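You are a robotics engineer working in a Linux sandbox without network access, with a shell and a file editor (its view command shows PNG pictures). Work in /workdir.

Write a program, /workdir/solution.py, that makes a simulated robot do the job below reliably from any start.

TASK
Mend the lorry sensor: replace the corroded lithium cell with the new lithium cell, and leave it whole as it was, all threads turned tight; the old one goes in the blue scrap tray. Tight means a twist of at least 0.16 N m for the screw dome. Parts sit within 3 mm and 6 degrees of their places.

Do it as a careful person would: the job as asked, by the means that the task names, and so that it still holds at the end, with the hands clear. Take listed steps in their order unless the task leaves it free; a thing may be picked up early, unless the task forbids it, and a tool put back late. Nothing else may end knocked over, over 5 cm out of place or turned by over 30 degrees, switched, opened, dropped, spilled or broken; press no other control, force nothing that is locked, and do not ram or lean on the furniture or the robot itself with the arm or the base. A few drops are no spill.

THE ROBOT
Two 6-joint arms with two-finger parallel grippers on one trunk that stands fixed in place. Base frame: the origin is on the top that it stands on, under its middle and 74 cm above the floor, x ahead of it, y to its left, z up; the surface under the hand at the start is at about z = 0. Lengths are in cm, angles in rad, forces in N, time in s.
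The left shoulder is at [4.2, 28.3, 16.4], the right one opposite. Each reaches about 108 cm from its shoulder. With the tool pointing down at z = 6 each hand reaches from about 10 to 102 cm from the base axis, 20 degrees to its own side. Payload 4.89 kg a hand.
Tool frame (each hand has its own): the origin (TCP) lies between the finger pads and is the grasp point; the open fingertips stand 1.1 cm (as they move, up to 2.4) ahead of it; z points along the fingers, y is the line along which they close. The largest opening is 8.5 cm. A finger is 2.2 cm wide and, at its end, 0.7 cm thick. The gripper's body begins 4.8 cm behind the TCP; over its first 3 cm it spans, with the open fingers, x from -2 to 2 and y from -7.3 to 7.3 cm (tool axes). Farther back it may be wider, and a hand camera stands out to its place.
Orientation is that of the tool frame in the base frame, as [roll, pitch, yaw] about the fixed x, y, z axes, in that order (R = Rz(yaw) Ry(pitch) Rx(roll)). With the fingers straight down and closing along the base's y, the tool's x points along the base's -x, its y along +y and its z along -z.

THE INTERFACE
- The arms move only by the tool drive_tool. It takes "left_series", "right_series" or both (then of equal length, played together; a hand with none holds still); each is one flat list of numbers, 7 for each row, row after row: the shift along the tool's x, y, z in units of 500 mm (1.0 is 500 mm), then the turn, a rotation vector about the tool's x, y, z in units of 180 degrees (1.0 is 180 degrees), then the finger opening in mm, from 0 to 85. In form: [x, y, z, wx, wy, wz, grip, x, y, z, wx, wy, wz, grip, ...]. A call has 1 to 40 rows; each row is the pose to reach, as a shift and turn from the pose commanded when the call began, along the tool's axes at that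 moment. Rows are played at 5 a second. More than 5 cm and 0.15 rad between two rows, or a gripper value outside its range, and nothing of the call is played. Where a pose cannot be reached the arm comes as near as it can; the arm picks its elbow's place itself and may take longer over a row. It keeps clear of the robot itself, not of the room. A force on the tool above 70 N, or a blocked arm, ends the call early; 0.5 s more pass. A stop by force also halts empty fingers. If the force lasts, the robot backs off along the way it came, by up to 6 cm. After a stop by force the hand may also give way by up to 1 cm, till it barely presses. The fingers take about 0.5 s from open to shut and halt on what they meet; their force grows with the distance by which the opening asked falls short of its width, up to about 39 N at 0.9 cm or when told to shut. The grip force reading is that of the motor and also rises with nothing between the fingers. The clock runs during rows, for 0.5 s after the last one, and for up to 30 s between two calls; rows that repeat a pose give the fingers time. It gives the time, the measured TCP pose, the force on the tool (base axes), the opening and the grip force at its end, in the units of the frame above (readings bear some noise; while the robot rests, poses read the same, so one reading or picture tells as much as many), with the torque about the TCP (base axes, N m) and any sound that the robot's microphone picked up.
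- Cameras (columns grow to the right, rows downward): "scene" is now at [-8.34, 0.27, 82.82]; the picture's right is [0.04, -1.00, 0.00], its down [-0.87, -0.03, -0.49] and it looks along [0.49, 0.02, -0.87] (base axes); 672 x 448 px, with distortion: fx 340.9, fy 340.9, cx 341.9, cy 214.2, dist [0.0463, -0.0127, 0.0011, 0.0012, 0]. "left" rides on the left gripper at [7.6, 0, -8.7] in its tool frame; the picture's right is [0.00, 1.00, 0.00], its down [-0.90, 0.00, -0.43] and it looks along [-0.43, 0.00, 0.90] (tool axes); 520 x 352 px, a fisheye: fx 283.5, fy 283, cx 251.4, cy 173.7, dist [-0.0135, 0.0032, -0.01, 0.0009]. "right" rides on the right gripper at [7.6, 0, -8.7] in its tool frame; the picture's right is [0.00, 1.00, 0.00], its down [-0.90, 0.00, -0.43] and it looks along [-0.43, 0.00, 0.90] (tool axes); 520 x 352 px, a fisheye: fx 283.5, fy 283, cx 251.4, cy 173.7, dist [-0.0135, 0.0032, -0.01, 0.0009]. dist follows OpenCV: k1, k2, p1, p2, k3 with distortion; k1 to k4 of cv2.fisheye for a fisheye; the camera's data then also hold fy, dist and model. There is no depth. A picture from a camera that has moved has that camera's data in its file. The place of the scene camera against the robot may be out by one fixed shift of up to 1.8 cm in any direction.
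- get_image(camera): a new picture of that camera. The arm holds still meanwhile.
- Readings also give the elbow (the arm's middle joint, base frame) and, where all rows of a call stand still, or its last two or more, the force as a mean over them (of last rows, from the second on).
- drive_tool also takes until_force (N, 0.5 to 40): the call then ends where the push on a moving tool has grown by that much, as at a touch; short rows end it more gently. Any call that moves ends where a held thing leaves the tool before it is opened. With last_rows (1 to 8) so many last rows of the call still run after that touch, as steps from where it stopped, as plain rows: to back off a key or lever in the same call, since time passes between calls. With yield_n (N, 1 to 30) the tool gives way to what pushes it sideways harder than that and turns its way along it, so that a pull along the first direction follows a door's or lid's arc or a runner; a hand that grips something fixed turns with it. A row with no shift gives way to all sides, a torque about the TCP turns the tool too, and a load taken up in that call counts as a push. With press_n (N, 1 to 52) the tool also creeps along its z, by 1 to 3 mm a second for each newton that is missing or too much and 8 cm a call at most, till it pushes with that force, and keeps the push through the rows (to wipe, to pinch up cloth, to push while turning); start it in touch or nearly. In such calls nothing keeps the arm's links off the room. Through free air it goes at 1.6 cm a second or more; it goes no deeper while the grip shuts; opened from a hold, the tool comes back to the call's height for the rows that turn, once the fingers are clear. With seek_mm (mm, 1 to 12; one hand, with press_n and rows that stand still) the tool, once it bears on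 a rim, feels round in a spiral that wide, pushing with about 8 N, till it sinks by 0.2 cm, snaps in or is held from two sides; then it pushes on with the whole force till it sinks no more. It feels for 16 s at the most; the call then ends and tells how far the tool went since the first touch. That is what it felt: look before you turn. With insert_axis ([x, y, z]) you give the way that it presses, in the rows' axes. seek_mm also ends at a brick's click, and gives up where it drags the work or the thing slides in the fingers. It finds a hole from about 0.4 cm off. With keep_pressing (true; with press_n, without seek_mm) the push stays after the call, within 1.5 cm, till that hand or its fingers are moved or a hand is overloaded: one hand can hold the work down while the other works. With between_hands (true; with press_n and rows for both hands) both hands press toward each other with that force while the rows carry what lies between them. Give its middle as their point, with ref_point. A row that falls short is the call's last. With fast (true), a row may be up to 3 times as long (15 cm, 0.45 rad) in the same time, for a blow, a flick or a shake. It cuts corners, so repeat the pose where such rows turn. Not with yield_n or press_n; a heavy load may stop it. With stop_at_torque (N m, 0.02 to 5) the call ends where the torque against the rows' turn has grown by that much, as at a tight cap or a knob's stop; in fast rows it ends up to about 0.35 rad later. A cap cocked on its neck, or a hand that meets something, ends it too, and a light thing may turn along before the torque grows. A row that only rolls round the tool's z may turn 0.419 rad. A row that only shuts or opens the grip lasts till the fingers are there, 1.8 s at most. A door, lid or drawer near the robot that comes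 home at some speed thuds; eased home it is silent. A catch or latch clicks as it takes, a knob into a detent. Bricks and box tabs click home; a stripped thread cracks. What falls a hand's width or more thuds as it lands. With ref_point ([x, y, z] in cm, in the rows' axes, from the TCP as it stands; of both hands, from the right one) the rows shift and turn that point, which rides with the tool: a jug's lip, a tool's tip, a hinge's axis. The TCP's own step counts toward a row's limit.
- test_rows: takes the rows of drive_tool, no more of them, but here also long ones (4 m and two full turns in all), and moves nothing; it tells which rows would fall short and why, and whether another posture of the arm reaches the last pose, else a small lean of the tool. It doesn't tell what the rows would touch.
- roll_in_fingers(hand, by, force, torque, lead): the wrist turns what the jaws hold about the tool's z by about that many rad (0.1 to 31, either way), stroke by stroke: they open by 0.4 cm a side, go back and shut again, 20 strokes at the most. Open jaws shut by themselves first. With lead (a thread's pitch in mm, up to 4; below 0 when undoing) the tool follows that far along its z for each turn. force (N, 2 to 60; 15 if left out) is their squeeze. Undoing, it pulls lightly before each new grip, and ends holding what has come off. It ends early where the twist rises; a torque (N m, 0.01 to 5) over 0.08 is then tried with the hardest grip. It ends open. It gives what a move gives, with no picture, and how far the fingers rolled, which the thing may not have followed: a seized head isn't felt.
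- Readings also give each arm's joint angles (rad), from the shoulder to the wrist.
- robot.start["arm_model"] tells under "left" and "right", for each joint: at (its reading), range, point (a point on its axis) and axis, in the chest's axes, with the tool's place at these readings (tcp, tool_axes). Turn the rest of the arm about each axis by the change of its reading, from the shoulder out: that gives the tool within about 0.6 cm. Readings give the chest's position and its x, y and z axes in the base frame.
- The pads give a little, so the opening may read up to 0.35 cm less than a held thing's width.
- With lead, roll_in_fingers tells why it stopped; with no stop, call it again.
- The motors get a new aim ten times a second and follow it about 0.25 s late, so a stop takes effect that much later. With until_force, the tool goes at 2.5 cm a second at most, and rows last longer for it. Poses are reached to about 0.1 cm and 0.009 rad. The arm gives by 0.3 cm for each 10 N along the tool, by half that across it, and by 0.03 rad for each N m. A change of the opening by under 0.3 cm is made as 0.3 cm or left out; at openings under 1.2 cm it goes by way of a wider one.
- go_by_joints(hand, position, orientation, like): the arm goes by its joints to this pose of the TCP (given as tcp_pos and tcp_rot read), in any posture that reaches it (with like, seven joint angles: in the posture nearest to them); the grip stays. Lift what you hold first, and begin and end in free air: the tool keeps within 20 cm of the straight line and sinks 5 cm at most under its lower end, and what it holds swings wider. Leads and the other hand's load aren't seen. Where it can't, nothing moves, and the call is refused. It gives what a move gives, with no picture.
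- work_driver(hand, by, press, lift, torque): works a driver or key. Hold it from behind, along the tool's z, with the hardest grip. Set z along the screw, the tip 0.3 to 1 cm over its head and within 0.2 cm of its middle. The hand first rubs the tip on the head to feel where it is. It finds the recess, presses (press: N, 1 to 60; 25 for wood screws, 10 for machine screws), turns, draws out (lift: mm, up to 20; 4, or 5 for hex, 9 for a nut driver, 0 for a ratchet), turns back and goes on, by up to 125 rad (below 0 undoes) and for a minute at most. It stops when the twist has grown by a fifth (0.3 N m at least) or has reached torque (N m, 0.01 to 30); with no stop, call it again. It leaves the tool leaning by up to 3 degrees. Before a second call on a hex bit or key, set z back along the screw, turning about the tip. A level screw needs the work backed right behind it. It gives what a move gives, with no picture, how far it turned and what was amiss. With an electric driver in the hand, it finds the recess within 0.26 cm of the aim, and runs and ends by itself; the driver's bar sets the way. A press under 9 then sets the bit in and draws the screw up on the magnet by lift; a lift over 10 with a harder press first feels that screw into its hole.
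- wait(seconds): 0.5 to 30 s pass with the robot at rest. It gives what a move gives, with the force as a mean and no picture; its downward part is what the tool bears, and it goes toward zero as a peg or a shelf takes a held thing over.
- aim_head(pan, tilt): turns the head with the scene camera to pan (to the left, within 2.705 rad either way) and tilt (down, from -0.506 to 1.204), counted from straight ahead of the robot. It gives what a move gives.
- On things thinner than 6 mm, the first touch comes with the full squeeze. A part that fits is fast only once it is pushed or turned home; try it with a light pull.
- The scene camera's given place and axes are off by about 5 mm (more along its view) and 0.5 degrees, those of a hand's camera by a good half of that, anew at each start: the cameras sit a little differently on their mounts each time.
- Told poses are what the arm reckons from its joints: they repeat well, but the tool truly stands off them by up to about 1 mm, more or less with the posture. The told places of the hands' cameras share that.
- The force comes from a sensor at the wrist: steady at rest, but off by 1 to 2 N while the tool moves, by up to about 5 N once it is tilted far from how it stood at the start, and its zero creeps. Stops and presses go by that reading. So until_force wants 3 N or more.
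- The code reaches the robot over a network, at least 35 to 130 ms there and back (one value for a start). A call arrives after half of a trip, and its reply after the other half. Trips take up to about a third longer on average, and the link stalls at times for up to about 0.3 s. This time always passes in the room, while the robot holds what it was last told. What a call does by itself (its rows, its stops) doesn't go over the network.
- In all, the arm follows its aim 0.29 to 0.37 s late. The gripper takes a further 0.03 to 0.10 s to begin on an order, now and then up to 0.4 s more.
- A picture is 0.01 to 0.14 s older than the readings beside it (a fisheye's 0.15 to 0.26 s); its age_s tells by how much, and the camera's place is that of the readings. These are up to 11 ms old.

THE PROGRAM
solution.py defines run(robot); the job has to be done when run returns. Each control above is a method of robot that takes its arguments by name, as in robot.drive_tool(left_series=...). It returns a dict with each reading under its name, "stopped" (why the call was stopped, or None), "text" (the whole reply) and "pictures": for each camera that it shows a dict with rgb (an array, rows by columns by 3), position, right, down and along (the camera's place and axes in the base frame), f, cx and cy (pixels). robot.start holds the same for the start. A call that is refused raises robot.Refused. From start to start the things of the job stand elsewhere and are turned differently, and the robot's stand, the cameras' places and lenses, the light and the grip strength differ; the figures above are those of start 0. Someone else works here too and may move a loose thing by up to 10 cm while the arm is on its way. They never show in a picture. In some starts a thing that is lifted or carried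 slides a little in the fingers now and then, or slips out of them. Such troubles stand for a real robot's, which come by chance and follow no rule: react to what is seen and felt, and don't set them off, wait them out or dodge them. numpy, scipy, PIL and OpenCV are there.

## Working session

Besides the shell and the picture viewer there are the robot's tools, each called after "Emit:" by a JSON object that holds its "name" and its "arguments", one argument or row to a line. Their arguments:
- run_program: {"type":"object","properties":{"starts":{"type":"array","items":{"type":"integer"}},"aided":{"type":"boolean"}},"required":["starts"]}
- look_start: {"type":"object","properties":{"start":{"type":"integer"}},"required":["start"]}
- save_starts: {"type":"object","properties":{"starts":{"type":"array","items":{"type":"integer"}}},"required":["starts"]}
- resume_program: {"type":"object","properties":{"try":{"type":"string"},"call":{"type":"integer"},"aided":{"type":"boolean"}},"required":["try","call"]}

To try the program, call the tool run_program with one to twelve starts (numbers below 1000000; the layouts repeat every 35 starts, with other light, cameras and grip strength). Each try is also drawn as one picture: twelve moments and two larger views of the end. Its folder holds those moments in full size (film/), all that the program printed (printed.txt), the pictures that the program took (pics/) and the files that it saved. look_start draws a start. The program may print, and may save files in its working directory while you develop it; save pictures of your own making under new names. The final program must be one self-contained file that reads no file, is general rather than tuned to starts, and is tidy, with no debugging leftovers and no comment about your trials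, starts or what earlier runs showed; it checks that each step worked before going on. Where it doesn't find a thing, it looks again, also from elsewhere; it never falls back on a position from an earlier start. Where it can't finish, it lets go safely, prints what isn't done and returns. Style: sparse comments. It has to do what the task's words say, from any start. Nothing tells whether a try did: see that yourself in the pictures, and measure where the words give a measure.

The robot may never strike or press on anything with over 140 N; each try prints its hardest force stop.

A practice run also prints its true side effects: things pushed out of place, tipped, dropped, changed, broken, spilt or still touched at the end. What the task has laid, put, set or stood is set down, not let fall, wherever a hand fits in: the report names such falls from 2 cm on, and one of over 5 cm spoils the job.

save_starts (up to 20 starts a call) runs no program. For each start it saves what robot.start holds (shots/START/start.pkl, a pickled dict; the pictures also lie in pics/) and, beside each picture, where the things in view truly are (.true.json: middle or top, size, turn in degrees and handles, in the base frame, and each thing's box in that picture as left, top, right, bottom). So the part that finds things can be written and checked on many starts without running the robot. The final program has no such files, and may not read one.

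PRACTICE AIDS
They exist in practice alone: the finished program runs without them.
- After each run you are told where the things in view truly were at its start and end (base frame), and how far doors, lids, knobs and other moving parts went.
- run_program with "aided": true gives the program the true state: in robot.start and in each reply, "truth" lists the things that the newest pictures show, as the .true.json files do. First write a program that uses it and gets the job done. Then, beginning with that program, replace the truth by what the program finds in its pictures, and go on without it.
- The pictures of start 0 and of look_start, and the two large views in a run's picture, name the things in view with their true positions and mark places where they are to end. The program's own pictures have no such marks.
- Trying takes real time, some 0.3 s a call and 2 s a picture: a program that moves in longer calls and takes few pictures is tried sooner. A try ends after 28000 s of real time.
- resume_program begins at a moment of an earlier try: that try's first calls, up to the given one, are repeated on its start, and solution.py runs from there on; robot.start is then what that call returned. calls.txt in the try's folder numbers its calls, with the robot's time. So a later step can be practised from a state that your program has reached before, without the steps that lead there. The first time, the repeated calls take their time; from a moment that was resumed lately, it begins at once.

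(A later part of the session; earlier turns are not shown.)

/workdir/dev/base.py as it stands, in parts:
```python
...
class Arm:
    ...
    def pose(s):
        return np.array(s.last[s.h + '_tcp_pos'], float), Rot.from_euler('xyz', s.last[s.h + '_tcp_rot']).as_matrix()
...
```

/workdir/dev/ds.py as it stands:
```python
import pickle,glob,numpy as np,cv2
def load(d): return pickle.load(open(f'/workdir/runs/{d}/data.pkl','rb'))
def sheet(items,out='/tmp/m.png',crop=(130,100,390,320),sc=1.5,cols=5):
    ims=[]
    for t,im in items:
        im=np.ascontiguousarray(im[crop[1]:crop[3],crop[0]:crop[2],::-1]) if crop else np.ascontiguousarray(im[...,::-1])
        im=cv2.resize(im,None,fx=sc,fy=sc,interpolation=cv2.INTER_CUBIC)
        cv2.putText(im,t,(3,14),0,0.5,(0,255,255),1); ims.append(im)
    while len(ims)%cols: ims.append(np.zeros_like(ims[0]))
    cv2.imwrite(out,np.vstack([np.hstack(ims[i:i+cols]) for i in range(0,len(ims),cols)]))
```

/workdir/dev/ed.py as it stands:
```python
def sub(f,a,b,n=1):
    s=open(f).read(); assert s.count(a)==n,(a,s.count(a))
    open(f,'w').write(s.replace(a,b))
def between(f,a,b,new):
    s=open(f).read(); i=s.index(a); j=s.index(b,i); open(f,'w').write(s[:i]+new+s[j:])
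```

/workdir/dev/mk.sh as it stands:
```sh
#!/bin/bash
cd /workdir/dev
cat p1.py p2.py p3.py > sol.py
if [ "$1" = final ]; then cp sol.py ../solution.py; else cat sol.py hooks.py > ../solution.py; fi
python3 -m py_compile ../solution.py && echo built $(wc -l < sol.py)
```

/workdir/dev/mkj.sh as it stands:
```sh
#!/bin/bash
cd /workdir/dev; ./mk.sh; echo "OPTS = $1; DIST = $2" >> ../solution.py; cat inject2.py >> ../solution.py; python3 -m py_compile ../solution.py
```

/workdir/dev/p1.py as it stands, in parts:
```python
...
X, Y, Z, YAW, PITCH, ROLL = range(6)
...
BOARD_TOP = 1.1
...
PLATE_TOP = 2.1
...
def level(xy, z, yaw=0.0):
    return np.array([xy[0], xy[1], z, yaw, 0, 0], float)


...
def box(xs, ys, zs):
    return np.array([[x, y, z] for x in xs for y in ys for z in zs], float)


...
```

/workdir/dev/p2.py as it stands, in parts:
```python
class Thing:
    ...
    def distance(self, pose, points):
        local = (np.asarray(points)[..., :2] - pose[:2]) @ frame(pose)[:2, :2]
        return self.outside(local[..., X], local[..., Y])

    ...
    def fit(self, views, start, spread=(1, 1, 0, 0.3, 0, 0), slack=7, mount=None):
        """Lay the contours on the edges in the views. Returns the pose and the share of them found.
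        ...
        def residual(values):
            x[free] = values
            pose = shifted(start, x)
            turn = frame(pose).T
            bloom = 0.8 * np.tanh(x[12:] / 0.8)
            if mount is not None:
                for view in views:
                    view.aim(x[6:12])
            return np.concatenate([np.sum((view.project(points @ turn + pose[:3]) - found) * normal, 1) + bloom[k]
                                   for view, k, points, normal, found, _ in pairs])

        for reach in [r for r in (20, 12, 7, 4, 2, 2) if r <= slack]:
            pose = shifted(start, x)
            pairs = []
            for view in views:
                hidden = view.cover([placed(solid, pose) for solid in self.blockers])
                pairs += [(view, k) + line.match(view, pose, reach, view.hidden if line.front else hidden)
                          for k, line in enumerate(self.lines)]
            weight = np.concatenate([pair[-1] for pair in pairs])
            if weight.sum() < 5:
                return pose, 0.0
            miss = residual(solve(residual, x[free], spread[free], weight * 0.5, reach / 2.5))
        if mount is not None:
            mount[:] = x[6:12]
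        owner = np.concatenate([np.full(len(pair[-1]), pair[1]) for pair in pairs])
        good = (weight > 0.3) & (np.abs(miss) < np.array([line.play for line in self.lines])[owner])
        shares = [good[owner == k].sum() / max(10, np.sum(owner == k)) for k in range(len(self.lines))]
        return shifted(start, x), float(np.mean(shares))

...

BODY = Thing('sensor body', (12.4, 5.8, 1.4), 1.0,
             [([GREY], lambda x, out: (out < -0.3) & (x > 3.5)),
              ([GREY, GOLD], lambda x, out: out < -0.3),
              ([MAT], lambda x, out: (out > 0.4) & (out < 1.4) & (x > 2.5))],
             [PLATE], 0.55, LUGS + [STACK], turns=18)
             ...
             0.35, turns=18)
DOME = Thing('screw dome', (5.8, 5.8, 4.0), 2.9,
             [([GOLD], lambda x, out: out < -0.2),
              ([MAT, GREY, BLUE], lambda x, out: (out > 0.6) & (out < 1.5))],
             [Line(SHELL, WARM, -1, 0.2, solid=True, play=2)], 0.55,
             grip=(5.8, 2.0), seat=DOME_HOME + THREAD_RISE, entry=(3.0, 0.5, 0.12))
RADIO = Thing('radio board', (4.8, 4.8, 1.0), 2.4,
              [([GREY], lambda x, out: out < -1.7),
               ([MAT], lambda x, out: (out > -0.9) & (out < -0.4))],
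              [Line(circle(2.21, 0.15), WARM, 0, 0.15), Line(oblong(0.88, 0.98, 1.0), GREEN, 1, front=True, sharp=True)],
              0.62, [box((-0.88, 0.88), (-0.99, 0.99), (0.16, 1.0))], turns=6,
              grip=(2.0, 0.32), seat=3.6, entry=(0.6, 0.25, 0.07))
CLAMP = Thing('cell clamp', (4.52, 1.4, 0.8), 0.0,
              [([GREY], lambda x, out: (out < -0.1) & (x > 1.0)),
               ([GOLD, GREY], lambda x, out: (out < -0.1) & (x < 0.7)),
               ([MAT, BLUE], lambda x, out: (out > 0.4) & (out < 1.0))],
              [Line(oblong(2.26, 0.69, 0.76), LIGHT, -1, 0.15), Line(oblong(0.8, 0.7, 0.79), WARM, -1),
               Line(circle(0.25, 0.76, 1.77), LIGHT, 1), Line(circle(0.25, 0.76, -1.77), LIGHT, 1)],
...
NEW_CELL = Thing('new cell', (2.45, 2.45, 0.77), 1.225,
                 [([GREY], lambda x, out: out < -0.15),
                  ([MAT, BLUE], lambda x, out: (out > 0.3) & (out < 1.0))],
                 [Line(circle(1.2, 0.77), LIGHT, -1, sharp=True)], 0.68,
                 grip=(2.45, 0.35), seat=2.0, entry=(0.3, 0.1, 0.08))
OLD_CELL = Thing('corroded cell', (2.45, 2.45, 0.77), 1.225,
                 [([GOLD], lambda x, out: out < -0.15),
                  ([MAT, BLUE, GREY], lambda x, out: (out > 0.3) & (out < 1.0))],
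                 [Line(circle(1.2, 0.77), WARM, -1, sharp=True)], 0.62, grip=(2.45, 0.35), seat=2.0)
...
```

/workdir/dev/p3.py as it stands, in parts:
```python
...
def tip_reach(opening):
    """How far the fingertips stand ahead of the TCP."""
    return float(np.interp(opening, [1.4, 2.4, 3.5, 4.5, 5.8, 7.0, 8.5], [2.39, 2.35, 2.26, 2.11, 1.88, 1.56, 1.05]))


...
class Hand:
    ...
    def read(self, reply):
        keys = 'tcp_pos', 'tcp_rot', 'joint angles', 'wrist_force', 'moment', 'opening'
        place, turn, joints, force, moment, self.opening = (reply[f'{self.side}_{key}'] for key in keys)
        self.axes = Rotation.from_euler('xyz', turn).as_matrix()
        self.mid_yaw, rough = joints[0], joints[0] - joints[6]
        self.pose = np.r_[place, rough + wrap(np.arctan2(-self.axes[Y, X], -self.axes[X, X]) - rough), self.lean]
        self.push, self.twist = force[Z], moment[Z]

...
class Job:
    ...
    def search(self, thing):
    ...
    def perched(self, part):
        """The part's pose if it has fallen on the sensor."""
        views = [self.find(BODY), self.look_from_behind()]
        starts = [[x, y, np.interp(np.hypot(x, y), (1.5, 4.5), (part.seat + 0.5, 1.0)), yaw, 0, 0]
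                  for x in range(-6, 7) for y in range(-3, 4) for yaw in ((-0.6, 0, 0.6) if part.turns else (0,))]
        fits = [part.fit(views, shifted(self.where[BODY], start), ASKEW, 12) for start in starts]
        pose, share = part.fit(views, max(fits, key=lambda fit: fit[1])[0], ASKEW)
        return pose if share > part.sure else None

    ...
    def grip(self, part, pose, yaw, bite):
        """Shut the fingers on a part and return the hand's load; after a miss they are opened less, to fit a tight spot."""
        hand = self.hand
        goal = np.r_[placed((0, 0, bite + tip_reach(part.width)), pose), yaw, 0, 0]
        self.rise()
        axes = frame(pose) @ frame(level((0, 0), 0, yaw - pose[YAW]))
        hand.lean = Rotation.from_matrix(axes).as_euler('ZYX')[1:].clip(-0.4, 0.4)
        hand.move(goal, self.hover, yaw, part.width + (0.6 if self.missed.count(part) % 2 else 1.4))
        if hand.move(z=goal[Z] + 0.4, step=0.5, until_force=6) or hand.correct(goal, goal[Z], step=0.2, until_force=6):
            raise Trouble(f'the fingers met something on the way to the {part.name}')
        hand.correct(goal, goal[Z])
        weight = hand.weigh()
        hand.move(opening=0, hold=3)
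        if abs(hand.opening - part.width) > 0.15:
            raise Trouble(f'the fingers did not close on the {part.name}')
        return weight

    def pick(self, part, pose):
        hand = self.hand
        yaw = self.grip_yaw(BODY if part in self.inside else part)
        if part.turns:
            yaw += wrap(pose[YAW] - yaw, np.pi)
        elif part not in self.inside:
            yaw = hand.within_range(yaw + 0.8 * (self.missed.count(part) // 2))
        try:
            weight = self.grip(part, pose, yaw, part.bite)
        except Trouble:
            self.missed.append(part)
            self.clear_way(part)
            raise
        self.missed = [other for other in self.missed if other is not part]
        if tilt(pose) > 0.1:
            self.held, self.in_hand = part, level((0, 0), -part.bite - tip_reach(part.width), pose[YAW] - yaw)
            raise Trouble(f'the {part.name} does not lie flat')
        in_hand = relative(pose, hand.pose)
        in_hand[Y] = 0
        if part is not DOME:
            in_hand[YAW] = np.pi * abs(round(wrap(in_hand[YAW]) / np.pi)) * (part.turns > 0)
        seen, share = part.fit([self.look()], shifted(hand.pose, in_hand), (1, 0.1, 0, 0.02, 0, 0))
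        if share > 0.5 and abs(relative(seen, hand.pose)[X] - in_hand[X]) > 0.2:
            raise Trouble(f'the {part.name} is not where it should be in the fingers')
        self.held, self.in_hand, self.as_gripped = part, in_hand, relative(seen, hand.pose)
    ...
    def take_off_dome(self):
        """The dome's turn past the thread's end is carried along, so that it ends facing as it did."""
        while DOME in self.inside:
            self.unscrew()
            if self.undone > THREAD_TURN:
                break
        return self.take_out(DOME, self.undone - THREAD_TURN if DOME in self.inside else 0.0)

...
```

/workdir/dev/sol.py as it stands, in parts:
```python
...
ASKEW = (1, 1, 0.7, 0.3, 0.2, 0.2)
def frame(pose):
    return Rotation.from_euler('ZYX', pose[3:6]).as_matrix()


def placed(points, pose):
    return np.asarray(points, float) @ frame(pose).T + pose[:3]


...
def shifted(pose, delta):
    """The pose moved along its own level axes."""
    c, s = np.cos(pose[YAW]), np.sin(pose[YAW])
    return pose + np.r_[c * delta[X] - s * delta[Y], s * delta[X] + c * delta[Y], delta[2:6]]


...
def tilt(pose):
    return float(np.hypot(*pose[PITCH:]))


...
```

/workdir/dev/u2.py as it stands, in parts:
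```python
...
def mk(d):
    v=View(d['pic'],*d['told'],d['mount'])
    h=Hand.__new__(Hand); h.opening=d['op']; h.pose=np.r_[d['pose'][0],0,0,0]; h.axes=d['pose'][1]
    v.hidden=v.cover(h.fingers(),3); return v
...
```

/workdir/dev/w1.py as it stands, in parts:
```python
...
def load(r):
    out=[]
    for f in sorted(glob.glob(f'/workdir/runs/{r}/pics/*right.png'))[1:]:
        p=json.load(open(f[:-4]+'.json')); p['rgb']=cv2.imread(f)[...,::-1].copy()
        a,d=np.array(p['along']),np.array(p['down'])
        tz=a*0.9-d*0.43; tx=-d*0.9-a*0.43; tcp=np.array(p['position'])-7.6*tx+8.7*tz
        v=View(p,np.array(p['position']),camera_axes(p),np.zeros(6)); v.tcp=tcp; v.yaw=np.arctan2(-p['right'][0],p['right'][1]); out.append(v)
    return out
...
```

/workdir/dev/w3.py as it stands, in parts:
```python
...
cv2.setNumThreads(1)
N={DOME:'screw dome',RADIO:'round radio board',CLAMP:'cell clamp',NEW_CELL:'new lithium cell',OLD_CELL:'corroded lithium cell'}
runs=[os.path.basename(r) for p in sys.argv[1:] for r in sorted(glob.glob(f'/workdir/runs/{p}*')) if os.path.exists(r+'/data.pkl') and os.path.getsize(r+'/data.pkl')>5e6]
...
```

View /tmp/m.png

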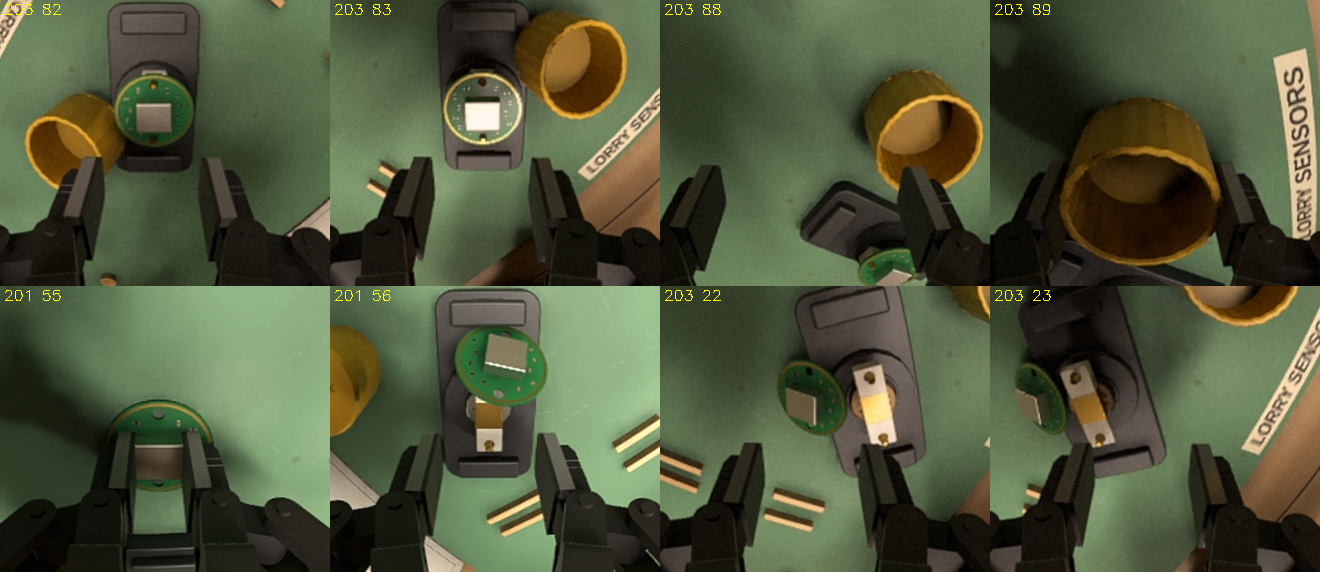

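```bash
cd /workdir/dev; python3 - <<'E'
from ed import *
sub('p2.py','''            for view in views:
                hidden = view.cover''','''            facing = [view for view in views
                      if (view.eye - pose[:3]) @ frame(pose)[:, Z] > 0.3 * np.linalg.norm(view.eye - pose[:3])]
            for view in facing or views:
                hidden = view.cover''')
E
./mk.sh; cat > w5.py <<'E'
from u2 import *
import glob,os,re,time
from multiprocessing import Pool
cv2.setNumThreads(1)
np.set_printoptions(precision=2,suppress=True,linewidth=200)
N={DOME:'screw dome',RADIO:'round radio board',CLAMP:'cell clamp',NEW_CELL:'new lithium cell',OLD_CELL:'corroded lithium cell'}
BY={t.name:t for t in N}
def starts(part,steep):
    for x in range(-6,7):
        for y in range(-3,4):
            r,a=np.hypot(x,y),np.arctan2(y,x)
            for yaw in ((-0.6,0,0.6) if part.turns else (0,)):
                if steep and not 2<=r<=4: continue
                yield [x,y,np.interp(r,(1.5,4.5),(part.seat+0.5,1.0)),yaw,steep*np.cos(a-yaw),-steep*np.sin(a-yaw)]
def job(c):
    r,name,a,b=c; D=ds.load(r); part=BY[name]; views=[mk(D[a]),mk(D[b])]; body=D[b]['where']['sensor body']; out=[]
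    for steep in (0,0.7):
        p=max((part.fit(views,shifted(body,s),ASKEW,12) for s in starts(part,steep)),key=lambda f:f[1])[0]
        out.append(part.fit(views,p,ASKEW))
    T=D[a]['truth'].get(N[part]) or D[b]['truth'].get(N[part])
    s=f'{r[-3:]} {name[:9]:9} tilt {T and T["tilt"]:3} on {T and BODY.distance(body,T["centre"]):4.1f}'
    for p,sh in out: s+=' | %.2f%s err %.1f tilt %2.0f'%(sh,'*' if sh>part.sure else ' ',np.linalg.norm(placed((0,0,part.height/2),p)-T['centre']),np.degrees(tilt(p)))
    return s
C=[]
for f in sorted(glob.glob('/workdir/runs/03[567]*/log.txt')):
    seen=set()
    L=open(f).read().split('\n')
    for i,l in enumerate(L):
        if '> perched' in l:
            for m in L[i:i+40]:
                k=re.search(r'fit (.*) \[view(\d+),view(\d+)\].*-> \[ *(\S+) +(\S+)',m)
                if k:
                    key=(k[1],sum('DROPPED' in x for x in L[:i]))
                    if key not in seen: seen.add(key); C.append((f.split('/')[-2],k[1],int(k[2]),int(k[3])))
                    break
def safe(c):
    try: return job(c)
    except Exception as e: return str(c)+repr(e)
with Pool(2) as p:
    for s in sorted(p.map(safe,C,1),key=lambda s:s[4:13]): print(s)
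E
time OMP_NUM_THREADS=1 python3 w5.py
```

```text
built 1023
310 cell clam tilt   0 on  4.0 | 0.32  err 7.4 tilt  7 | 0.23  err 9.3 tilt 96
310 cell clam tilt   0 on  4.0 | 0.23  err 8.5 tilt  6 | 0.36  err 9.4 tilt 87
310 cell clam tilt   0 on  3.7 | 0.30  err 9.3 tilt 82 | 0.30  err 9.1 tilt 99
311 cell clam tilt  28 on -2.7 | 0.45  err 0.4 tilt 19 | 0.34  err 3.4 tilt 91
311 cell clam tilt  16 on -2.6 | 0.49  err 2.0 tilt  6 | 0.70* err 0.1 tilt 19
314 cell clam tilt   0 on  4.2 | 0.31  err 11.0 tilt 26 | 0.38  err 6.5 tilt 80
314 cell clam tilt   0 on  4.9 | 0.26  err 11.1 tilt  7 | 0.39  err 6.8 tilt 79
314 cell clam tilt 180 on  2.5 | 0.26  err 8.4 tilt 21 | 0.36  err 4.0 tilt 80
315 cell clam tilt   0 on  4.1 | 0.30  err 5.5 tilt 12 | 0.28  err 9.7 tilt 83
315 cell clam tilt   0 on  4.1 | 0.29  err 5.3 tilt  2 | 0.26  err 9.7 tilt 81
315 cell clam tilt   0 on  1.8 | 0.35  err 3.8 tilt  9 | 0.35  err 7.6 tilt 87
317 cell clam tilt  17 on  1.8 | 0.31  err 3.4 tilt  4 | 0.37  err 2.7 tilt 64
318 cell clam tilt   0 on  1.9 | 0.29  err 6.8 tilt 10 | 0.31  err 8.5 tilt 81
310 corroded  tilt 180 on  1.6 | 0.44  err 8.2 tilt 22 | 0.98* err 0.1 tilt  2
311 corroded  tilt   0 on  4.5 | 0.43  err 10.0 tilt 18 | 0.45  err 10.3 tilt 79
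313 corroded  tilt  31 on -2.5 | 0.85* err 0.1 tilt 33 | 0.76* err 0.5 tilt 64
314 corroded  tilt 180 on  1.4 | 0.90* err 0.2 tilt  1 | 0.92* err 0.2 tilt  1
317 corroded  tilt   0 on -1.8 | 0.73* err 0.1 tilt  2 | 0.34  err 0.8 tilt 49
310 new cell  tilt  26 on  2.9 | 0.52  err 10.3 tilt 27 | 0.93* err 8.9 tilt 81
311 new cell  tilt   0 on  4.2 | 0.55  err 5.4 tilt 27 | 0.99* err 10.0 tilt 80
312 new cell  tilt  90 on  8.5 | 0.45  err 12.6 tilt 36 | 0.96* err 15.2 tilt 78
313 new cell  tilt  26 on -1.9 | 0.93* err 0.2 tilt 24 | 0.91* err 0.2 tilt 24
314 new cell  tilt  21 on  3.4 | 0.57  err 8.3 tilt 22 | 0.96* err 10.4 tilt 80
315 new cell  tilt   0 on  1.9 | 0.58  err 4.9 tilt 18 | 0.99* err 7.7 tilt 80
317 new cell  tilt 180 on  2.9 | 0.40  err 7.2 tilt 43 | 0.94* err 9.3 tilt 81
301 radio boa tilt  39 on  0.2 | 0.88* err 0.1 tilt 39 | 0.87* err 0.1 tilt 39
301 radio boa tilt   0 on  2.4 | 0.26  err 6.1 tilt 26 | 0.18  err 3.0 tilt 27
302 radio boa tilt  15 on  2.2 | 0.28  err 8.5 tilt 38 | 0.15  err 11.3 tilt 64
302 radio boa tilt  29 on  0.8 | 0.94* err 0.0 tilt 30 | 0.67* err 0.0 tilt 30
303 radio boa tilt   0 on  3.0 | 0.27  err 5.9 tilt 24 | 0.22  err 3.6 tilt 61
303 radio boa tilt  31 on  1.1 | 0.25  err 1.2 tilt 27 | 0.97* err 0.2 tilt 31
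304 radio boa tilt   0 on  2.6 | 0.26  err 7.3 tilt 19 | 0.29  err 3.0 tilt 55
306 radio boa tilt  53 on -2.4 | 0.23  err 1.0 tilt 10 | 0.91* err 0.2 tilt 52
307 radio boa tilt  37 on  0.6 | 0.95* err 0.3 tilt 36 | 0.20  err 4.0 tilt 44
308 radio boa tilt  18 on  1.7 | 0.22  err 7.5 tilt 42 | 0.24  err 6.4 tilt 27
309 radio boa tilt  18 on  1.7 | 0.24  err 6.5 tilt 15 | 0.96* err 0.1 tilt 17
201 radio boa tilt   0 on -0.7 | 0.92* err 0.1 tilt  1 | 0.31  err 4.0 tilt 47
201 radio boa tilt  52 on -2.2 | 0.96* err 0.2 tilt 50 | 0.96* err 0.2 tilt 50
202 radio boa tilt  32 on  0.6 | 1.00* err 0.1 tilt 32 | 0.25  err 3.7 tilt 49
202 radio boa tilt  35 on  0.6 | 0.93* err 0.2 tilt 35 | 0.90* err 0.2 tilt 35
203 radio boa tilt  34 on  0.8 | 0.28  err 4.9 tilt 19 | 0.96* err 0.0 tilt 33
203 radio boa tilt  27 on  1.1 | 0.91* err 0.1 tilt 26 | 0.92* err 0.1 tilt 26
320 radio boa tilt  41 on  0.0 | 0.87* err 0.1 tilt 40 | 0.87* err 0.1 tilt 40
320 radio boa tilt   0 on  2.9 | 0.26  err 8.0 tilt 24 | 0.25  err 6.4 tilt 52
324 radio boa tilt  33 on  0.6 | 0.97* err 0.0 tilt 32 | 0.96* err 0.0 tilt 32
324 radio boa tilt   0 on  3.7 | 0.21  err 7.7 tilt  4 | 0.19  err 7.3 tilt 33
202 screw dom tilt  22 on  0.1 | 0.91* err 0.1 tilt 21 | 0.16  err 9.2 tilt 30
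203 screw dom tilt 180 on  6.0 | 0.28  err 9.5 tilt 19 | 0.11  err 11.7 tilt 29
203 screw dom tilt 165 on  2.4 | 0.27  err 6.8 tilt 10 | 0.87* err 0.1 tilt 15
320 screw dom tilt   0 on  3.2 | 0.32  err 5.9 tilt 17 | 0.26  err 1.7 tilt 33
324 screw dom tilt   0 on  4.3 | 0.28  err 7.9 tilt 16 | 0.16  err 12.1 tilt 55
real	5m54.599s
user	11m28.133s
sys	0m1.692s
```

```bash
cd /workdir/dev; python3 - <<'E'
from ed import *
f='p3.py'
sub('p1.py',"ASKEW = ","MAX_LEAN = 0.55\nASKEW = ")
sub('p2.py',"            if weight.sum() < 5:\n","            if weight.sum() < 5 or tilt(pose) > 1.0:\n")
between(f,'''        starts = [[x, y, np.interp''','''        fits = [part.fit(views, shifted''','''        starts = []
        for x, y, yaw in box(range(-6, 7), range(-3, 4), (-0.6, 0, 0.6) if part.turns else (0,)):
            out, way = np.hypot(x, y), np.arctan2(y, x) - yaw
            z = np.interp(out, (1.5, 4.5), (part.seat + 0.5, PLATE_TOP - BOARD_TOP))
            starts += [(x, y, z, yaw, slope * np.cos(way), -slope * np.sin(way))
                       for slope in ((0, 0.7) if 2 <= out <= 4 else (0,))]
''')
sub(f,'''        hand.lean = Rotation.from_matrix(axes).as_euler('ZYX')[1:].clip(-0.4, 0.4)
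''','''        hand.lean = Rotation.from_matrix(axes).as_euler('ZYX')[1:] * MAX_LEAN / max(tilt(pose), MAX_LEAN)
''')
sub(f,'''        try:
            weight = self.grip(part, pose, yaw, part.bite)
''','''        slant = max(tilt(pose) - MAX_LEAN, 0)
        try:
            weight = self.grip(part, pose, yaw, part.bite + slant)
''')
sub(f,'''            self.held, self.in_hand = part, level((0, 0), -part.bite - tip_reach(part.width), pose[YAW] - yaw)
''','''            hang = tip_reach(part.width) + part.bite + slant * (1 + part.half[0])
            self.held, self.in_hand = part, level((0, 0), -hang, pose[YAW] - yaw)
''')
sub(f,'''        while DOME in self.inside:
''','''        while DOME in self.inside and DOME not in self.fallen:
''')
E
./mk.sh; sed -i 's/^def safe(c):/C=[c for c in C if "cell" in c[1] and "clamp" not in c[1]]\ndef safe(c):/' w5.py; OMP_NUM_THREADS=1 python3 w5.py; sed -i 's/for steep in (0,0.7):/for steep in (0,0.7):/' w5.py; ./mkj.sh "[(DOME,False),(RADIO,False),(RADIO,True)]" "(0,5.0)"
```

```text
built 1030
310 corroded  tilt 180 on  1.6 | 0.44  err 8.2 tilt 22 | 0.98* err 0.1 tilt  2
311 corroded  tilt   0 on  4.5 | 0.43  err 10.0 tilt 18 | 0.33  err 6.8 tilt 28
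313 corroded  tilt  31 on -2.5 | 0.85* err 0.1 tilt 33 | 0.29  err 1.4 tilt 44
314 corroded  tilt 180 on  1.4 | 0.90* err 0.2 tilt  1 | 0.92* err 0.2 tilt  1
317 corroded  tilt   0 on -1.8 | 0.73* err 0.1 tilt  2 | 0.34  err 0.8 tilt 49
310 new cell  tilt  26 on  2.9 | 0.52  err 10.3 tilt 27 | 0.45  err 6.8 tilt 44
311 new cell  tilt   0 on  4.2 | 0.55  err 5.4 tilt 27 | 0.39  err 10.0 tilt 52
312 new cell  tilt  90 on  8.5 | 0.45  err 12.6 tilt 36 | 0.60  err 13.0 tilt 35
313 new cell  tilt  26 on -1.9 | 0.93* err 0.2 tilt 24 | 0.91* err 0.2 tilt 24
314 new cell  tilt  21 on  3.4 | 0.57  err 8.3 tilt 22 | 0.70* err 8.3 tilt 38
315 new cell  tilt   0 on  1.9 | 0.58  err 4.9 tilt 18 | 0.51  err 2.4 tilt 44
317 new cell  tilt 180 on  2.9 | 0.40  err 7.2 tilt 43 | 0.51  err 7.6 tilt 39
built 1030
```

```bash
cd /workdir/dev; python3 - <<'E'
from ed import *
sub('p3.py','''[0], ASKEW)
        return pose if share > part.sure else None''','''[0], ASKEW)
        return pose if share > part.sure + 0.08 else None''')
E
./mkj.sh "[(DOME,False),(RADIO,False),(RADIO,True)]" "(0.5,4.0)"
```

```text
built 1030
```

Emit:
{"name": "run_program", "arguments": {
  "starts": [306,201,319,320,204,205,206,207],
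  "aided": true
}}

```text
start 306: the program ran to its end; ended at 574 s after 343 calls; force stops 0; side effects: none; picture: runs/038_start306/film.png
truly, at the start (base frame, cm): lorry sensor body middle [36.8, 20.7, 3.2], turned -127.0 degrees; new lithium cell middle [39.0, -1.0, 2.3], turned -90.0 degrees; screw dome middle [36.8, 20.7, 4.4], turned -127.0 degrees; blue scrap tray top [31.0, -12.0, 1.5], turned -90.0 degrees; lorry sensor leaflet middle [59.8, 14.0, 13.3], turned -90.0 degrees; scrap tray middle [31.0, -12.0, 2.3], turned -90.0 degrees; green parts board middle [33.0, 14.0, 1.0], turned -90.0 degrees
truly, at the end (base frame, cm): lorry sensor body middle [30.1, 10.5, 3.2], turned -127.0 degrees; new lithium cell middle [39.0, -1.0, 2.3], turned -90.0 degrees; screw dome middle [30.1, 10.5, 4.7], turned 152.0 degrees; blue scrap tray top [31.0, -12.0, 1.5], turned -90.0 degrees; green parts board middle [33.0, 14.0, 1.0], turned -90.0 degrees; scrap tray middle [31.0, -12.0, 2.3], turned -90.0 degrees; lorry sensor leaflet middle [59.8, 14.0, 13.3], turned -90.0 degrees
DROP screw dome out 1.6
t=126 TROUBLE injected
t=214 TROUBLE not found: radio board
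t=254 TROUBLE not found: radio board
Stopped: not found: radio board. Not done: take out the radio board; take out the cell clamp; put the corroded cell in the tray; put in the new cell; put back the cell clamp; put back the radio board; put on the dome; tighten the dome; check the dome; check the tray.
t=574 pics 133

start 201: the program ran to its end; ended at 1384 s after 957 calls; force stops 0; side effects: none; picture: runs/038_start201/film.png
truly, at the start (base frame, cm): lorry sensor body middle [36.8, 20.7, 3.2], turned -127.0 degrees; new lithium cell middle [39.0, -1.0, 2.3], turned -90.0 degrees; screw dome middle [36.8, 20.7, 4.4], turned -127.0 degrees; blue scrap tray top [31.0, -12.0, 1.5], turned -90.0 degrees; lorry sensor leaflet middle [59.8, 14.0, 13.3], turned -90.0 degrees; scrap tray middle [31.0, -12.0, 2.3], turned -90.0 degrees; green parts board middle [33.0, 14.0, 1.0], turned -90.0 degrees
truly, at the end (base frame, cm): lorry sensor body middle [36.8, 20.9, 3.2], turned -127.0 degrees; new lithium cell middle [36.9, 20.9, 3.5], turned -127.0 degrees; round radio board middle [36.8, 21.0, 5.2], turned -127.0 degrees; screw dome middle [42.4, 13.5, 3.2], turned -174.0 degrees; corroded lithium cell middle [30.9, -12.1, 1.9], turned -127.0 degrees; blue scrap tray top [31.0, -12.0, 1.5], turned -90.0 degrees; lorry sensor leaflet middle [59.8, 14.0, 13.3], turned -90.0 degrees; green parts board middle [33.0, 14.0, 1.0], turned -90.0 degrees; scrap tray middle [31.0, -12.0, 2.3], turned -90.0 degrees
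DROP screw dome out 3.9
t=122 TROUBLE injected
DROP radio board out 3.9
t=170 TROUBLE injected
t=213 TROUBLE the radio board does not lie flat
DROP radio board in 3.7
t=462 TROUBLE the radio board does not lie flat
t=584 TROUBLE the screw dome does not go in
t=672 TROUBLE the screw dome does not go in
Stopped: the screw dome does not go in. Not done: put on the dome; tighten the dome; check the dome; check the tray.
t=1384 pics 130

start 319: the program ran to its end; ended at 648 s after 387 calls; force stops 0; side effects: none; picture: runs/038_start319/film.png
truly, at the start (base frame, cm): lorry sensor body middle [37.7, 13.2, 3.2], turned -103.0 degrees; new lithium cell middle [39.0, -6.0, 2.3], turned -90.0 degrees; screw dome middle [37.7, 13.2, 4.4], turned -103.0 degrees; blue scrap tray top [29.2, -1.2, 1.5], turned 151.0 degrees; lorry sensor leaflet middle [60.0, 8.5, 13.3], turned -90.0 degrees; scrap tray middle [29.2, -1.2, 2.3], turned 151.0 degrees; green parts board middle [33.0, 9.0, 1.0], turned -90.0 degrees
truly, at the end (base frame, cm): lorry sensor body middle [44.1, -12.3, 3.2], turned -101.0 degrees; new lithium cell middle [39.0, -6.0, 2.3], turned -90.0 degrees; screw dome middle [44.1, -12.3, 4.7], turned 179.0 degrees; blue scrap tray top [29.2, -1.2, 1.5], turned 151.0 degrees; scrap tray middle [29.2, -1.2, 2.3], turned 151.0 degrees; green parts board middle [33.0, 9.0, 1.0], turned -90.0 degrees; lorry sensor leaflet middle [60.0, 8.5, 13.3], turned -90.0 degrees
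DROP screw dome out 2.0
t=127 TROUBLE injected
t=146 TROUBLE the screw dome is stuck to the sensor
t=192 TROUBLE there is no free place on the board
t=282 TROUBLE not found: radio board
t=322 TROUBLE not found: radio board
Stopped: not found: radio board. Not done: take out the radio board; take out the cell clamp; put the corroded cell in the tray; put in the new cell; put back the cell clamp; put back the radio board; put on the dome; tighten the dome; check the dome; check the tray.
t=648 pics 142

start 320: the program ran to its end; ended at 642 s after 409 calls; force stops 0; side effects: none; picture: runs/038_start320/film.png
truly, at the start (base frame, cm): lorry sensor body middle [36.6, 6.8, 3.2], turned -134.0 degrees; new lithium cell middle [39.0, -11.0, 2.3], turned -90.0 degrees; screw dome middle [36.6, 6.8, 4.4], turned -134.0 degrees; blue scrap tray top [31.0, -22.0, 1.5], turned -90.0 degrees; lorry sensor leaflet middle [59.8, 4.0, 13.3], turned -90.0 degrees; scrap tray middle [31.0, -22.0, 2.3], turned -90.0 degrees; green parts board middle [33.0, 4.0, 1.0], turned -90.0 degrees
truly, at the end (base frame, cm): lorry sensor body middle [31.0, 13.9, 3.2], turned -134.0 degrees; new lithium cell middle [39.0, -11.0, 2.3], turned -90.0 degrees; screw dome middle [31.0, 13.9, 4.7], turned 146.0 degrees; blue scrap tray top [31.0, -22.0, 1.5], turned -90.0 degrees; green parts board middle [33.0, 4.0, 1.0], turned -90.0 degrees; scrap tray middle [31.0, -22.0, 2.3], turned -90.0 degrees; lorry sensor leaflet middle [59.8, 4.0, 13.3], turned -90.0 degrees
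DROP screw dome out 0.9
t=124 TROUBLE injected
t=143 TROUBLE the screw dome is stuck to the sensor
t=160 TROUBLE the screw dome is stuck to the sensor
t=293 TROUBLE not found: radio board
t=332 TROUBLE not found: radio board
Stopped: not found: radio board. Not done: take out the radio board; take out the cell clamp; put the corroded cell in the tray; put in the new cell; put back the cell clamp; put back the radio board; put on the dome; tighten the dome; check the dome; check the tray.
t=642 pics 141

start 204: the program ran to its end; ended at 279 s after 196 calls; force stops 0; side effects: none; picture: runs/038_start204/film.png
truly, at the start (base frame, cm): lorry sensor body middle [29.6, -0.6, 3.2], turned -143.0 degrees; new lithium cell middle [37.8, -9.3, 2.3], turned -90.0 degrees; screw dome middle [29.6, -0.6, 4.4], turned -143.0 degrees; blue scrap tray top [29.8, -20.3, 1.5], turned -90.0 degrees; lorry sensor leaflet middle [59.8, 9.0, 13.3], turned -90.0 degrees; green parts board middle [31.7, 5.7, 1.0], turned -90.0 degrees
truly, at the end (base frame, cm): lorry sensor body middle [29.5, -0.3, 3.2], turned -143.0 degrees; new lithium cell middle [37.8, -9.3, 2.3], turned -90.0 degrees; screw dome middle [29.5, -0.3, 4.7], turned 137.0 degrees; blue scrap tray top [29.8, -20.3, 1.5], turned -90.0 degrees; green parts board middle [31.7, 5.7, 1.0], turned -90.0 degrees; scrap tray middle [29.8, -20.3, 2.3], turned -90.0 degrees; lorry sensor leaflet middle [59.8, 9.0, 13.3], turned -90.0 degrees
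DROP screw dome out 1.3
t=123 TROUBLE injected
t=141 TROUBLE the screw dome is stuck to the sensor
t=158 TROUBLE the screw dome is stuck to the sensor
Stopped: the screw dome is stuck to the sensor. Not done: unscrew the dome and take it off; take out the radio board; take out the cell clamp; put the corroded cell in the tray; put in the new cell; put back the cell clamp; put back the radio board; put on the dome; tighten the dome; check the dome; check the tray.
t=278 pics 30

start 205: the program ran to its end; ended at 760 s after 484 calls; force stops 0; side effects: none; picture: runs/038_start205/film.png
truly, at the start (base frame, cm): lorry sensor body middle [27.9, -2.9, 3.2], turned -127.0 degrees; new lithium cell middle [38.4, -5.1, 2.3], turned -90.0 degrees; screw dome middle [27.9, -2.9, 4.4], turned -127.0 degrees; blue scrap tray top [30.4, -16.1, 1.5], turned -90.0 degrees; lorry sensor leaflet middle [59.8, 9.0, 13.3], turned -90.0 degrees; green parts board middle [32.4, 9.9, 1.0], turned -90.0 degrees
truly, at the end (base frame, cm): lorry sensor body middle [27.8, -2.8, 3.2], turned -125.0 degrees; new lithium cell middle [38.4, -5.1, 2.3], turned -90.0 degrees; round radio board middle [27.9, -2.8, 5.2], turned -124.0 degrees; screw dome middle [39.2, 19.6, 4.0], turned 107.0 degrees; blue scrap tray top [30.4, -16.1, 1.5], turned -90.0 degrees; green parts board middle [32.4, 9.9, 1.0], turned -90.0 degrees; scrap tray middle [30.4, -16.1, 2.3], turned -90.0 degrees; lorry sensor leaflet middle [59.8, 9.0, 13.3], turned -90.0 degrees
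DROP screw dome out 3.1
t=125 TROUBLE injected
t=197 TROUBLE not found: screw dome
t=267 TROUBLE not found: screw dome
Stopped: not found: screw dome. Not done: unscrew the dome and take it off; take out the radio board; take out the cell clamp; put the corroded cell in the tray; put in the new cell; put back the cell clamp; put back the radio board; put on the dome; tighten the dome; check the dome; check the tray.
t=760 pics 201

start 206: the program ran to its end; ended at 1364 s after 956 calls; force stops 0; side effects: none; picture: runs/038_start206/film.png
truly, at the start (base frame, cm): lorry sensor body middle [29.2, 12.4, 3.2], turned -55.0 degrees; new lithium cell middle [39.0, -6.0, 2.3], turned -90.0 degrees; screw dome middle [29.2, 12.4, 4.4], turned -55.0 degrees; blue scrap tray top [31.0, -17.0, 1.5], turned -90.0 degrees; lorry sensor leaflet middle [59.9, 6.5, 13.3], turned -90.0 degrees; scrap tray middle [31.0, -17.0, 2.3], turned -90.0 degrees; green parts board middle [33.0, 9.0, 1.0], turned -90.0 degrees
truly, at the end (base frame, cm): lorry sensor body middle [29.1, 12.7, 3.2], turned -54.0 degrees; new lithium cell middle [29.2, 12.7, 3.5], turned -54.0 degrees; round radio board middle [29.2, 12.8, 5.2], turned -54.0 degrees; screw dome middle [38.5, 15.0, 3.2], turned -33.0 degrees; corroded lithium cell middle [31.0, -17.1, 1.9], turned -54.0 degrees; blue scrap tray top [31.0, -17.0, 1.5], turned -90.0 degrees; green parts board middle [33.0, 9.0, 1.0], turned -90.0 degrees; lorry sensor leaflet middle [59.9, 6.5, 13.3], turned -90.0 degrees; scrap tray middle [31.0, -17.0, 2.3], turned -90.0 degrees
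DROP screw dome out 2.9
t=126 TROUBLE injected
DROP radio board out 1.9
t=184 TROUBLE injected
t=243 TROUBLE the radio board does not lie flat
DROP radio board in 3.0
t=468 TROUBLE the radio board does not lie flat
t=583 TROUBLE the screw dome does not go in
t=667 TROUBLE the screw dome does not go in
Stopped: the screw dome does not go in. Not done: put on the dome; tighten the dome; check the dome; check the tray.
t=1364 pics 126

start 207: the program ran to its end; ended at 1372 s after 959 calls; force stops 0; side effects: none; picture: runs/038_start207/film.png
truly, at the start (base frame, cm): lorry sensor body middle [33.2, 14.6, 3.2], turned -34.0 degrees; new lithium cell middle [39.0, -6.0, 2.3], turned -90.0 degrees; screw dome middle [33.2, 14.6, 4.4], turned -34.0 degrees; blue scrap tray top [29.4, -4.8, 1.5], turned 117.0 degrees; lorry sensor leaflet middle [60.2, 7.9, 13.3], turned -90.0 degrees; scrap tray middle [29.4, -4.8, 2.3], turned 117.0 degrees; green parts board middle [33.0, 9.0, 1.0], turned -90.0 degrees
truly, at the end (base frame, cm): lorry sensor body middle [33.3, 14.8, 3.2], turned -33.0 degrees; new lithium cell middle [33.3, 14.8, 3.5], turned 26.0 degrees; round radio board middle [33.4, 14.8, 5.2], turned -33.0 degrees; screw dome middle [28.5, 7.0, 3.2], turned -80.0 degrees; corroded lithium cell middle [29.4, -4.9, 1.9], turned -33.0 degrees; blue scrap tray top [29.4, -4.8, 1.5], turned 117.0 degrees; green parts board middle [33.0, 9.0, 1.0], turned -90.0 degrees; scrap tray middle [29.4, -4.8, 2.3], turned 117.0 degrees; lorry sensor leaflet middle [60.2, 7.9, 13.3], turned -90.0 degrees
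DROP screw dome out 3.6
t=125 TROUBLE injected
DROP radio board out 1.7
t=166 TROUBLE injected
t=217 TROUBLE the radio board does not lie flat
DROP radio board in 1.8
t=475 TROUBLE the radio board does not lie flat
t=601 TROUBLE the screw dome does not go in
t=686 TROUBLE the screw dome does not go in
Stopped: the screw dome does not go in. Not done: put on the dome; tighten the dome; check the dome; check the tray.
t=1372 pics 125
```

```bash
cd /workdir/dev; python3 - <<'E'
import glob,re,numpy as np,collections
R=collections.defaultdict(list)
for f in sorted(glob.glob('/workdir/runs/0[23]*/log.txt')):
    L=open(f).read().split('\n'); dropped=False
    for i,l in enumerate(L):
        dropped|='DROPPED' in l
        k=re.search(r'> pick (\w+ \w+) \[ *(\S+) +(\S+) +(\S+)',l)
        if k and float(k[4])>2.3:
            w=[]
            for m in L[i+1:i+14]:
                if '> ' in m[:14] and '->' not in m: break
                q=re.search(r'= weigh -> (\S+)',m)
                if q: w.append(float(q[1]))
            if len(w)==2: R[k[1],dropped and k[1]=='screw dome' and '038' in f].append(round(w[1]-w[0],1))
for k,v in R.items(): print(k,len(v),np.percentile(v,[0,5,50,95,100]), sorted(v) if k[1] else '')
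E
awk '$1>123 && $1<215' ../runs/037_start320/log.txt | grep -v "shares\|sensor body\|weigh" | cut -c1-170 | head -40
```

```text
('screw dome', False) 114 [-0.5    0.065  0.8    1.5    1.9  ] 
('radio board', False) 107 [-0.3  -0.07  0.5   1.37  1.9 ] 
('cell clamp', False) 106 [-0.4   -0.075  0.7    1.1    1.4  ] 
('corroded cell', False) 104 [-0.3  0.   0.6  1.3  2. ] 
('screw dome', True) 18 [1.5   1.67  2.35  3.045 3.3  ] [1.5, 1.7, 1.8, 2.1, 2.1, 2.2, 2.2, 2.3, 2.3, 2.4, 2.5, 2.5, 2.6, 2.7, 2.8, 2.9, 3.0, 3.3]
 123.6       #64  [37.77, 4.0, 11.73] y0.80 F [0.1, 0.9, 0.7] M -0.02 op 0.0  
 123.6    DROPPED at [37.77  4.   11.73  0.8 ] body [36.53  6.74  1.1   0.8 ]
 123.6    !! TROUBLE injected [37.77  4.   11.73  0.8 ] 
 123.6  > recover
 124.9      #65  [37.77, 4.0, 11.73] y0.80 F [-0.4, 0.8, 1.2] M -0.01 op 0.0  
 126.1      #66  [37.75, 3.97, 13.48] y0.80 F [-0.2, 0.6, 1.0] M -0.02 op 0.0  
 127.8  > unscrew
 137.9       #71 {'until_force': 6} [36.51, 6.67, 7.05] y-2.02 F [0.8, 1.1, 1.6] M 0.01 op 7.2  
 139.5       #72 {'until_force': 6} [36.56, 6.74, 6.58] y-2.02 F [0.3, 0.4, 0.3] M 0.01 op 7.2  
 143.4       #75  [36.48, 6.83, 6.63] y-2.02 F [-0.3, -0.1, 0.6] M 0.0 op 5.72  
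 143.4   = grip screw dome [36.52  6.8   2.73  0.8 ] -2.02 2.00 -> -0.30
 144.9      #76 {'press_n': 10} [36.49, 6.83, 6.63] y-2.02 F [-2.3, -2.1, 10.5] M -0.01 op 5.72  
 147.1      #77 {'press_n': 10} [36.6, 6.85, 6.6] y-1.24 F [0.5, 2.2, 10.0] M -0.5 op 5.72  
 149.2      #78 {'press_n': 10} [36.58, 6.85, 6.58] y-2.00 F [3.2, 2.7, 9.7] M 0.04 op 5.72  
 149.2   !! TROUBLE the dome does not come loose [36.58  6.85  6.58 -2.  ] 
 149.2  > recover
 153.1  > unscrew
 171.7       #87 {'until_force': 6} [36.42, 6.74, 6.98] y-2.03 F [0.5, 0.1, 1.8] M 0.02 op 7.12  
 173.2       #88 {'until_force': 6} [36.54, 6.8, 6.57] y-2.02 F [0.1, 0.0, 1.0] M 0.0 op 7.12  
 177.3       #91  [36.65, 6.82, 6.62] y-2.02 F [0.2, -0.2, 0.6] M 0.0 op 5.72  
 177.3   = grip screw dome [36.62  6.82  2.73  1.5 ] -2.02 2.00 -> -0.90
 178.8      #92 {'press_n': 10} [36.65, 6.83, 6.61] y-2.02 F [-2.1, -2.1, 10.5] M -0.01 op 5.72  
 181.0      #93 {'press_n': 10} [36.68, 6.83, 6.57] y-1.22 F [0.6, -1.5, 8.5] M -0.03 op 5.72  
 185.5      #94 {'press_n': 10} [36.62, 6.83, 6.57] y1.18 F [-1.1, 1.0, 10.1] M -0.05 op 5.72  
 190.0      #95 {'press_n': 10} [36.62, 6.82, 6.57] y3.58 F [-0.4, 1.5, 9.9] M -0.06 op 5.72  
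 191.8  > take_out screw dome 7.38
 191.8   > locate screw dome
 197.8      fit screw dome [view15] [36.63  6.81  2.73  1.51] -> [36.58  6.8   2.73  1.51] 0.85
 197.8   > pick screw dome [36.58  6.8   2.73  8.88]
 201.3        #101 {'until_force': 6} [36.55, 6.78, 6.98] y1.51 F [0.4, 0.3, 0.6] M 0.01 op 7.2  
 202.6        #102 {'until_force': 6} [36.54, 6.8, 6.57] y1.51 F [0.3, 0.5, 1.2] M 0.01 op 7.2  
 206.6        #105  [36.55, 6.79, 6.61] y1.51 F [-0.2, 0.4, 1.4] M 0.01 op 5.77  
 206.6    = grip screw dome [36.58  6.8   2.73  8.88] 1.51 2.00 -> -1.20
 206.6      fit screw dome [view16] [36.55  6.8   2.73  8.88] -> [36.55  6.81  2.73  8.88] 1.00
 208.4       #107  [36.54, 6.75, 7.26] y1.51 F [0.0, -0.2, 0.3] M -0.01 op 5.77  
 211.4       #109  [36.53, 6.76, 11.65] y1.51 F [0.6, 0.5, 0.2] M -0.01 op 5.77  
 211.4   > park
 213.3       #110  [27.43, 8.88, 11.61] y1.51 F [-0.1, 0.6, 0.0] M 0.0 op 5.77  
 213.3    > set_down [27.5  9.   1.1] 1.10
 214.5        #112  [27.44, 8.87, 11.61] y1.51 F [0.0, 0.8, 0.3] M 0.0 op 5.77  
```

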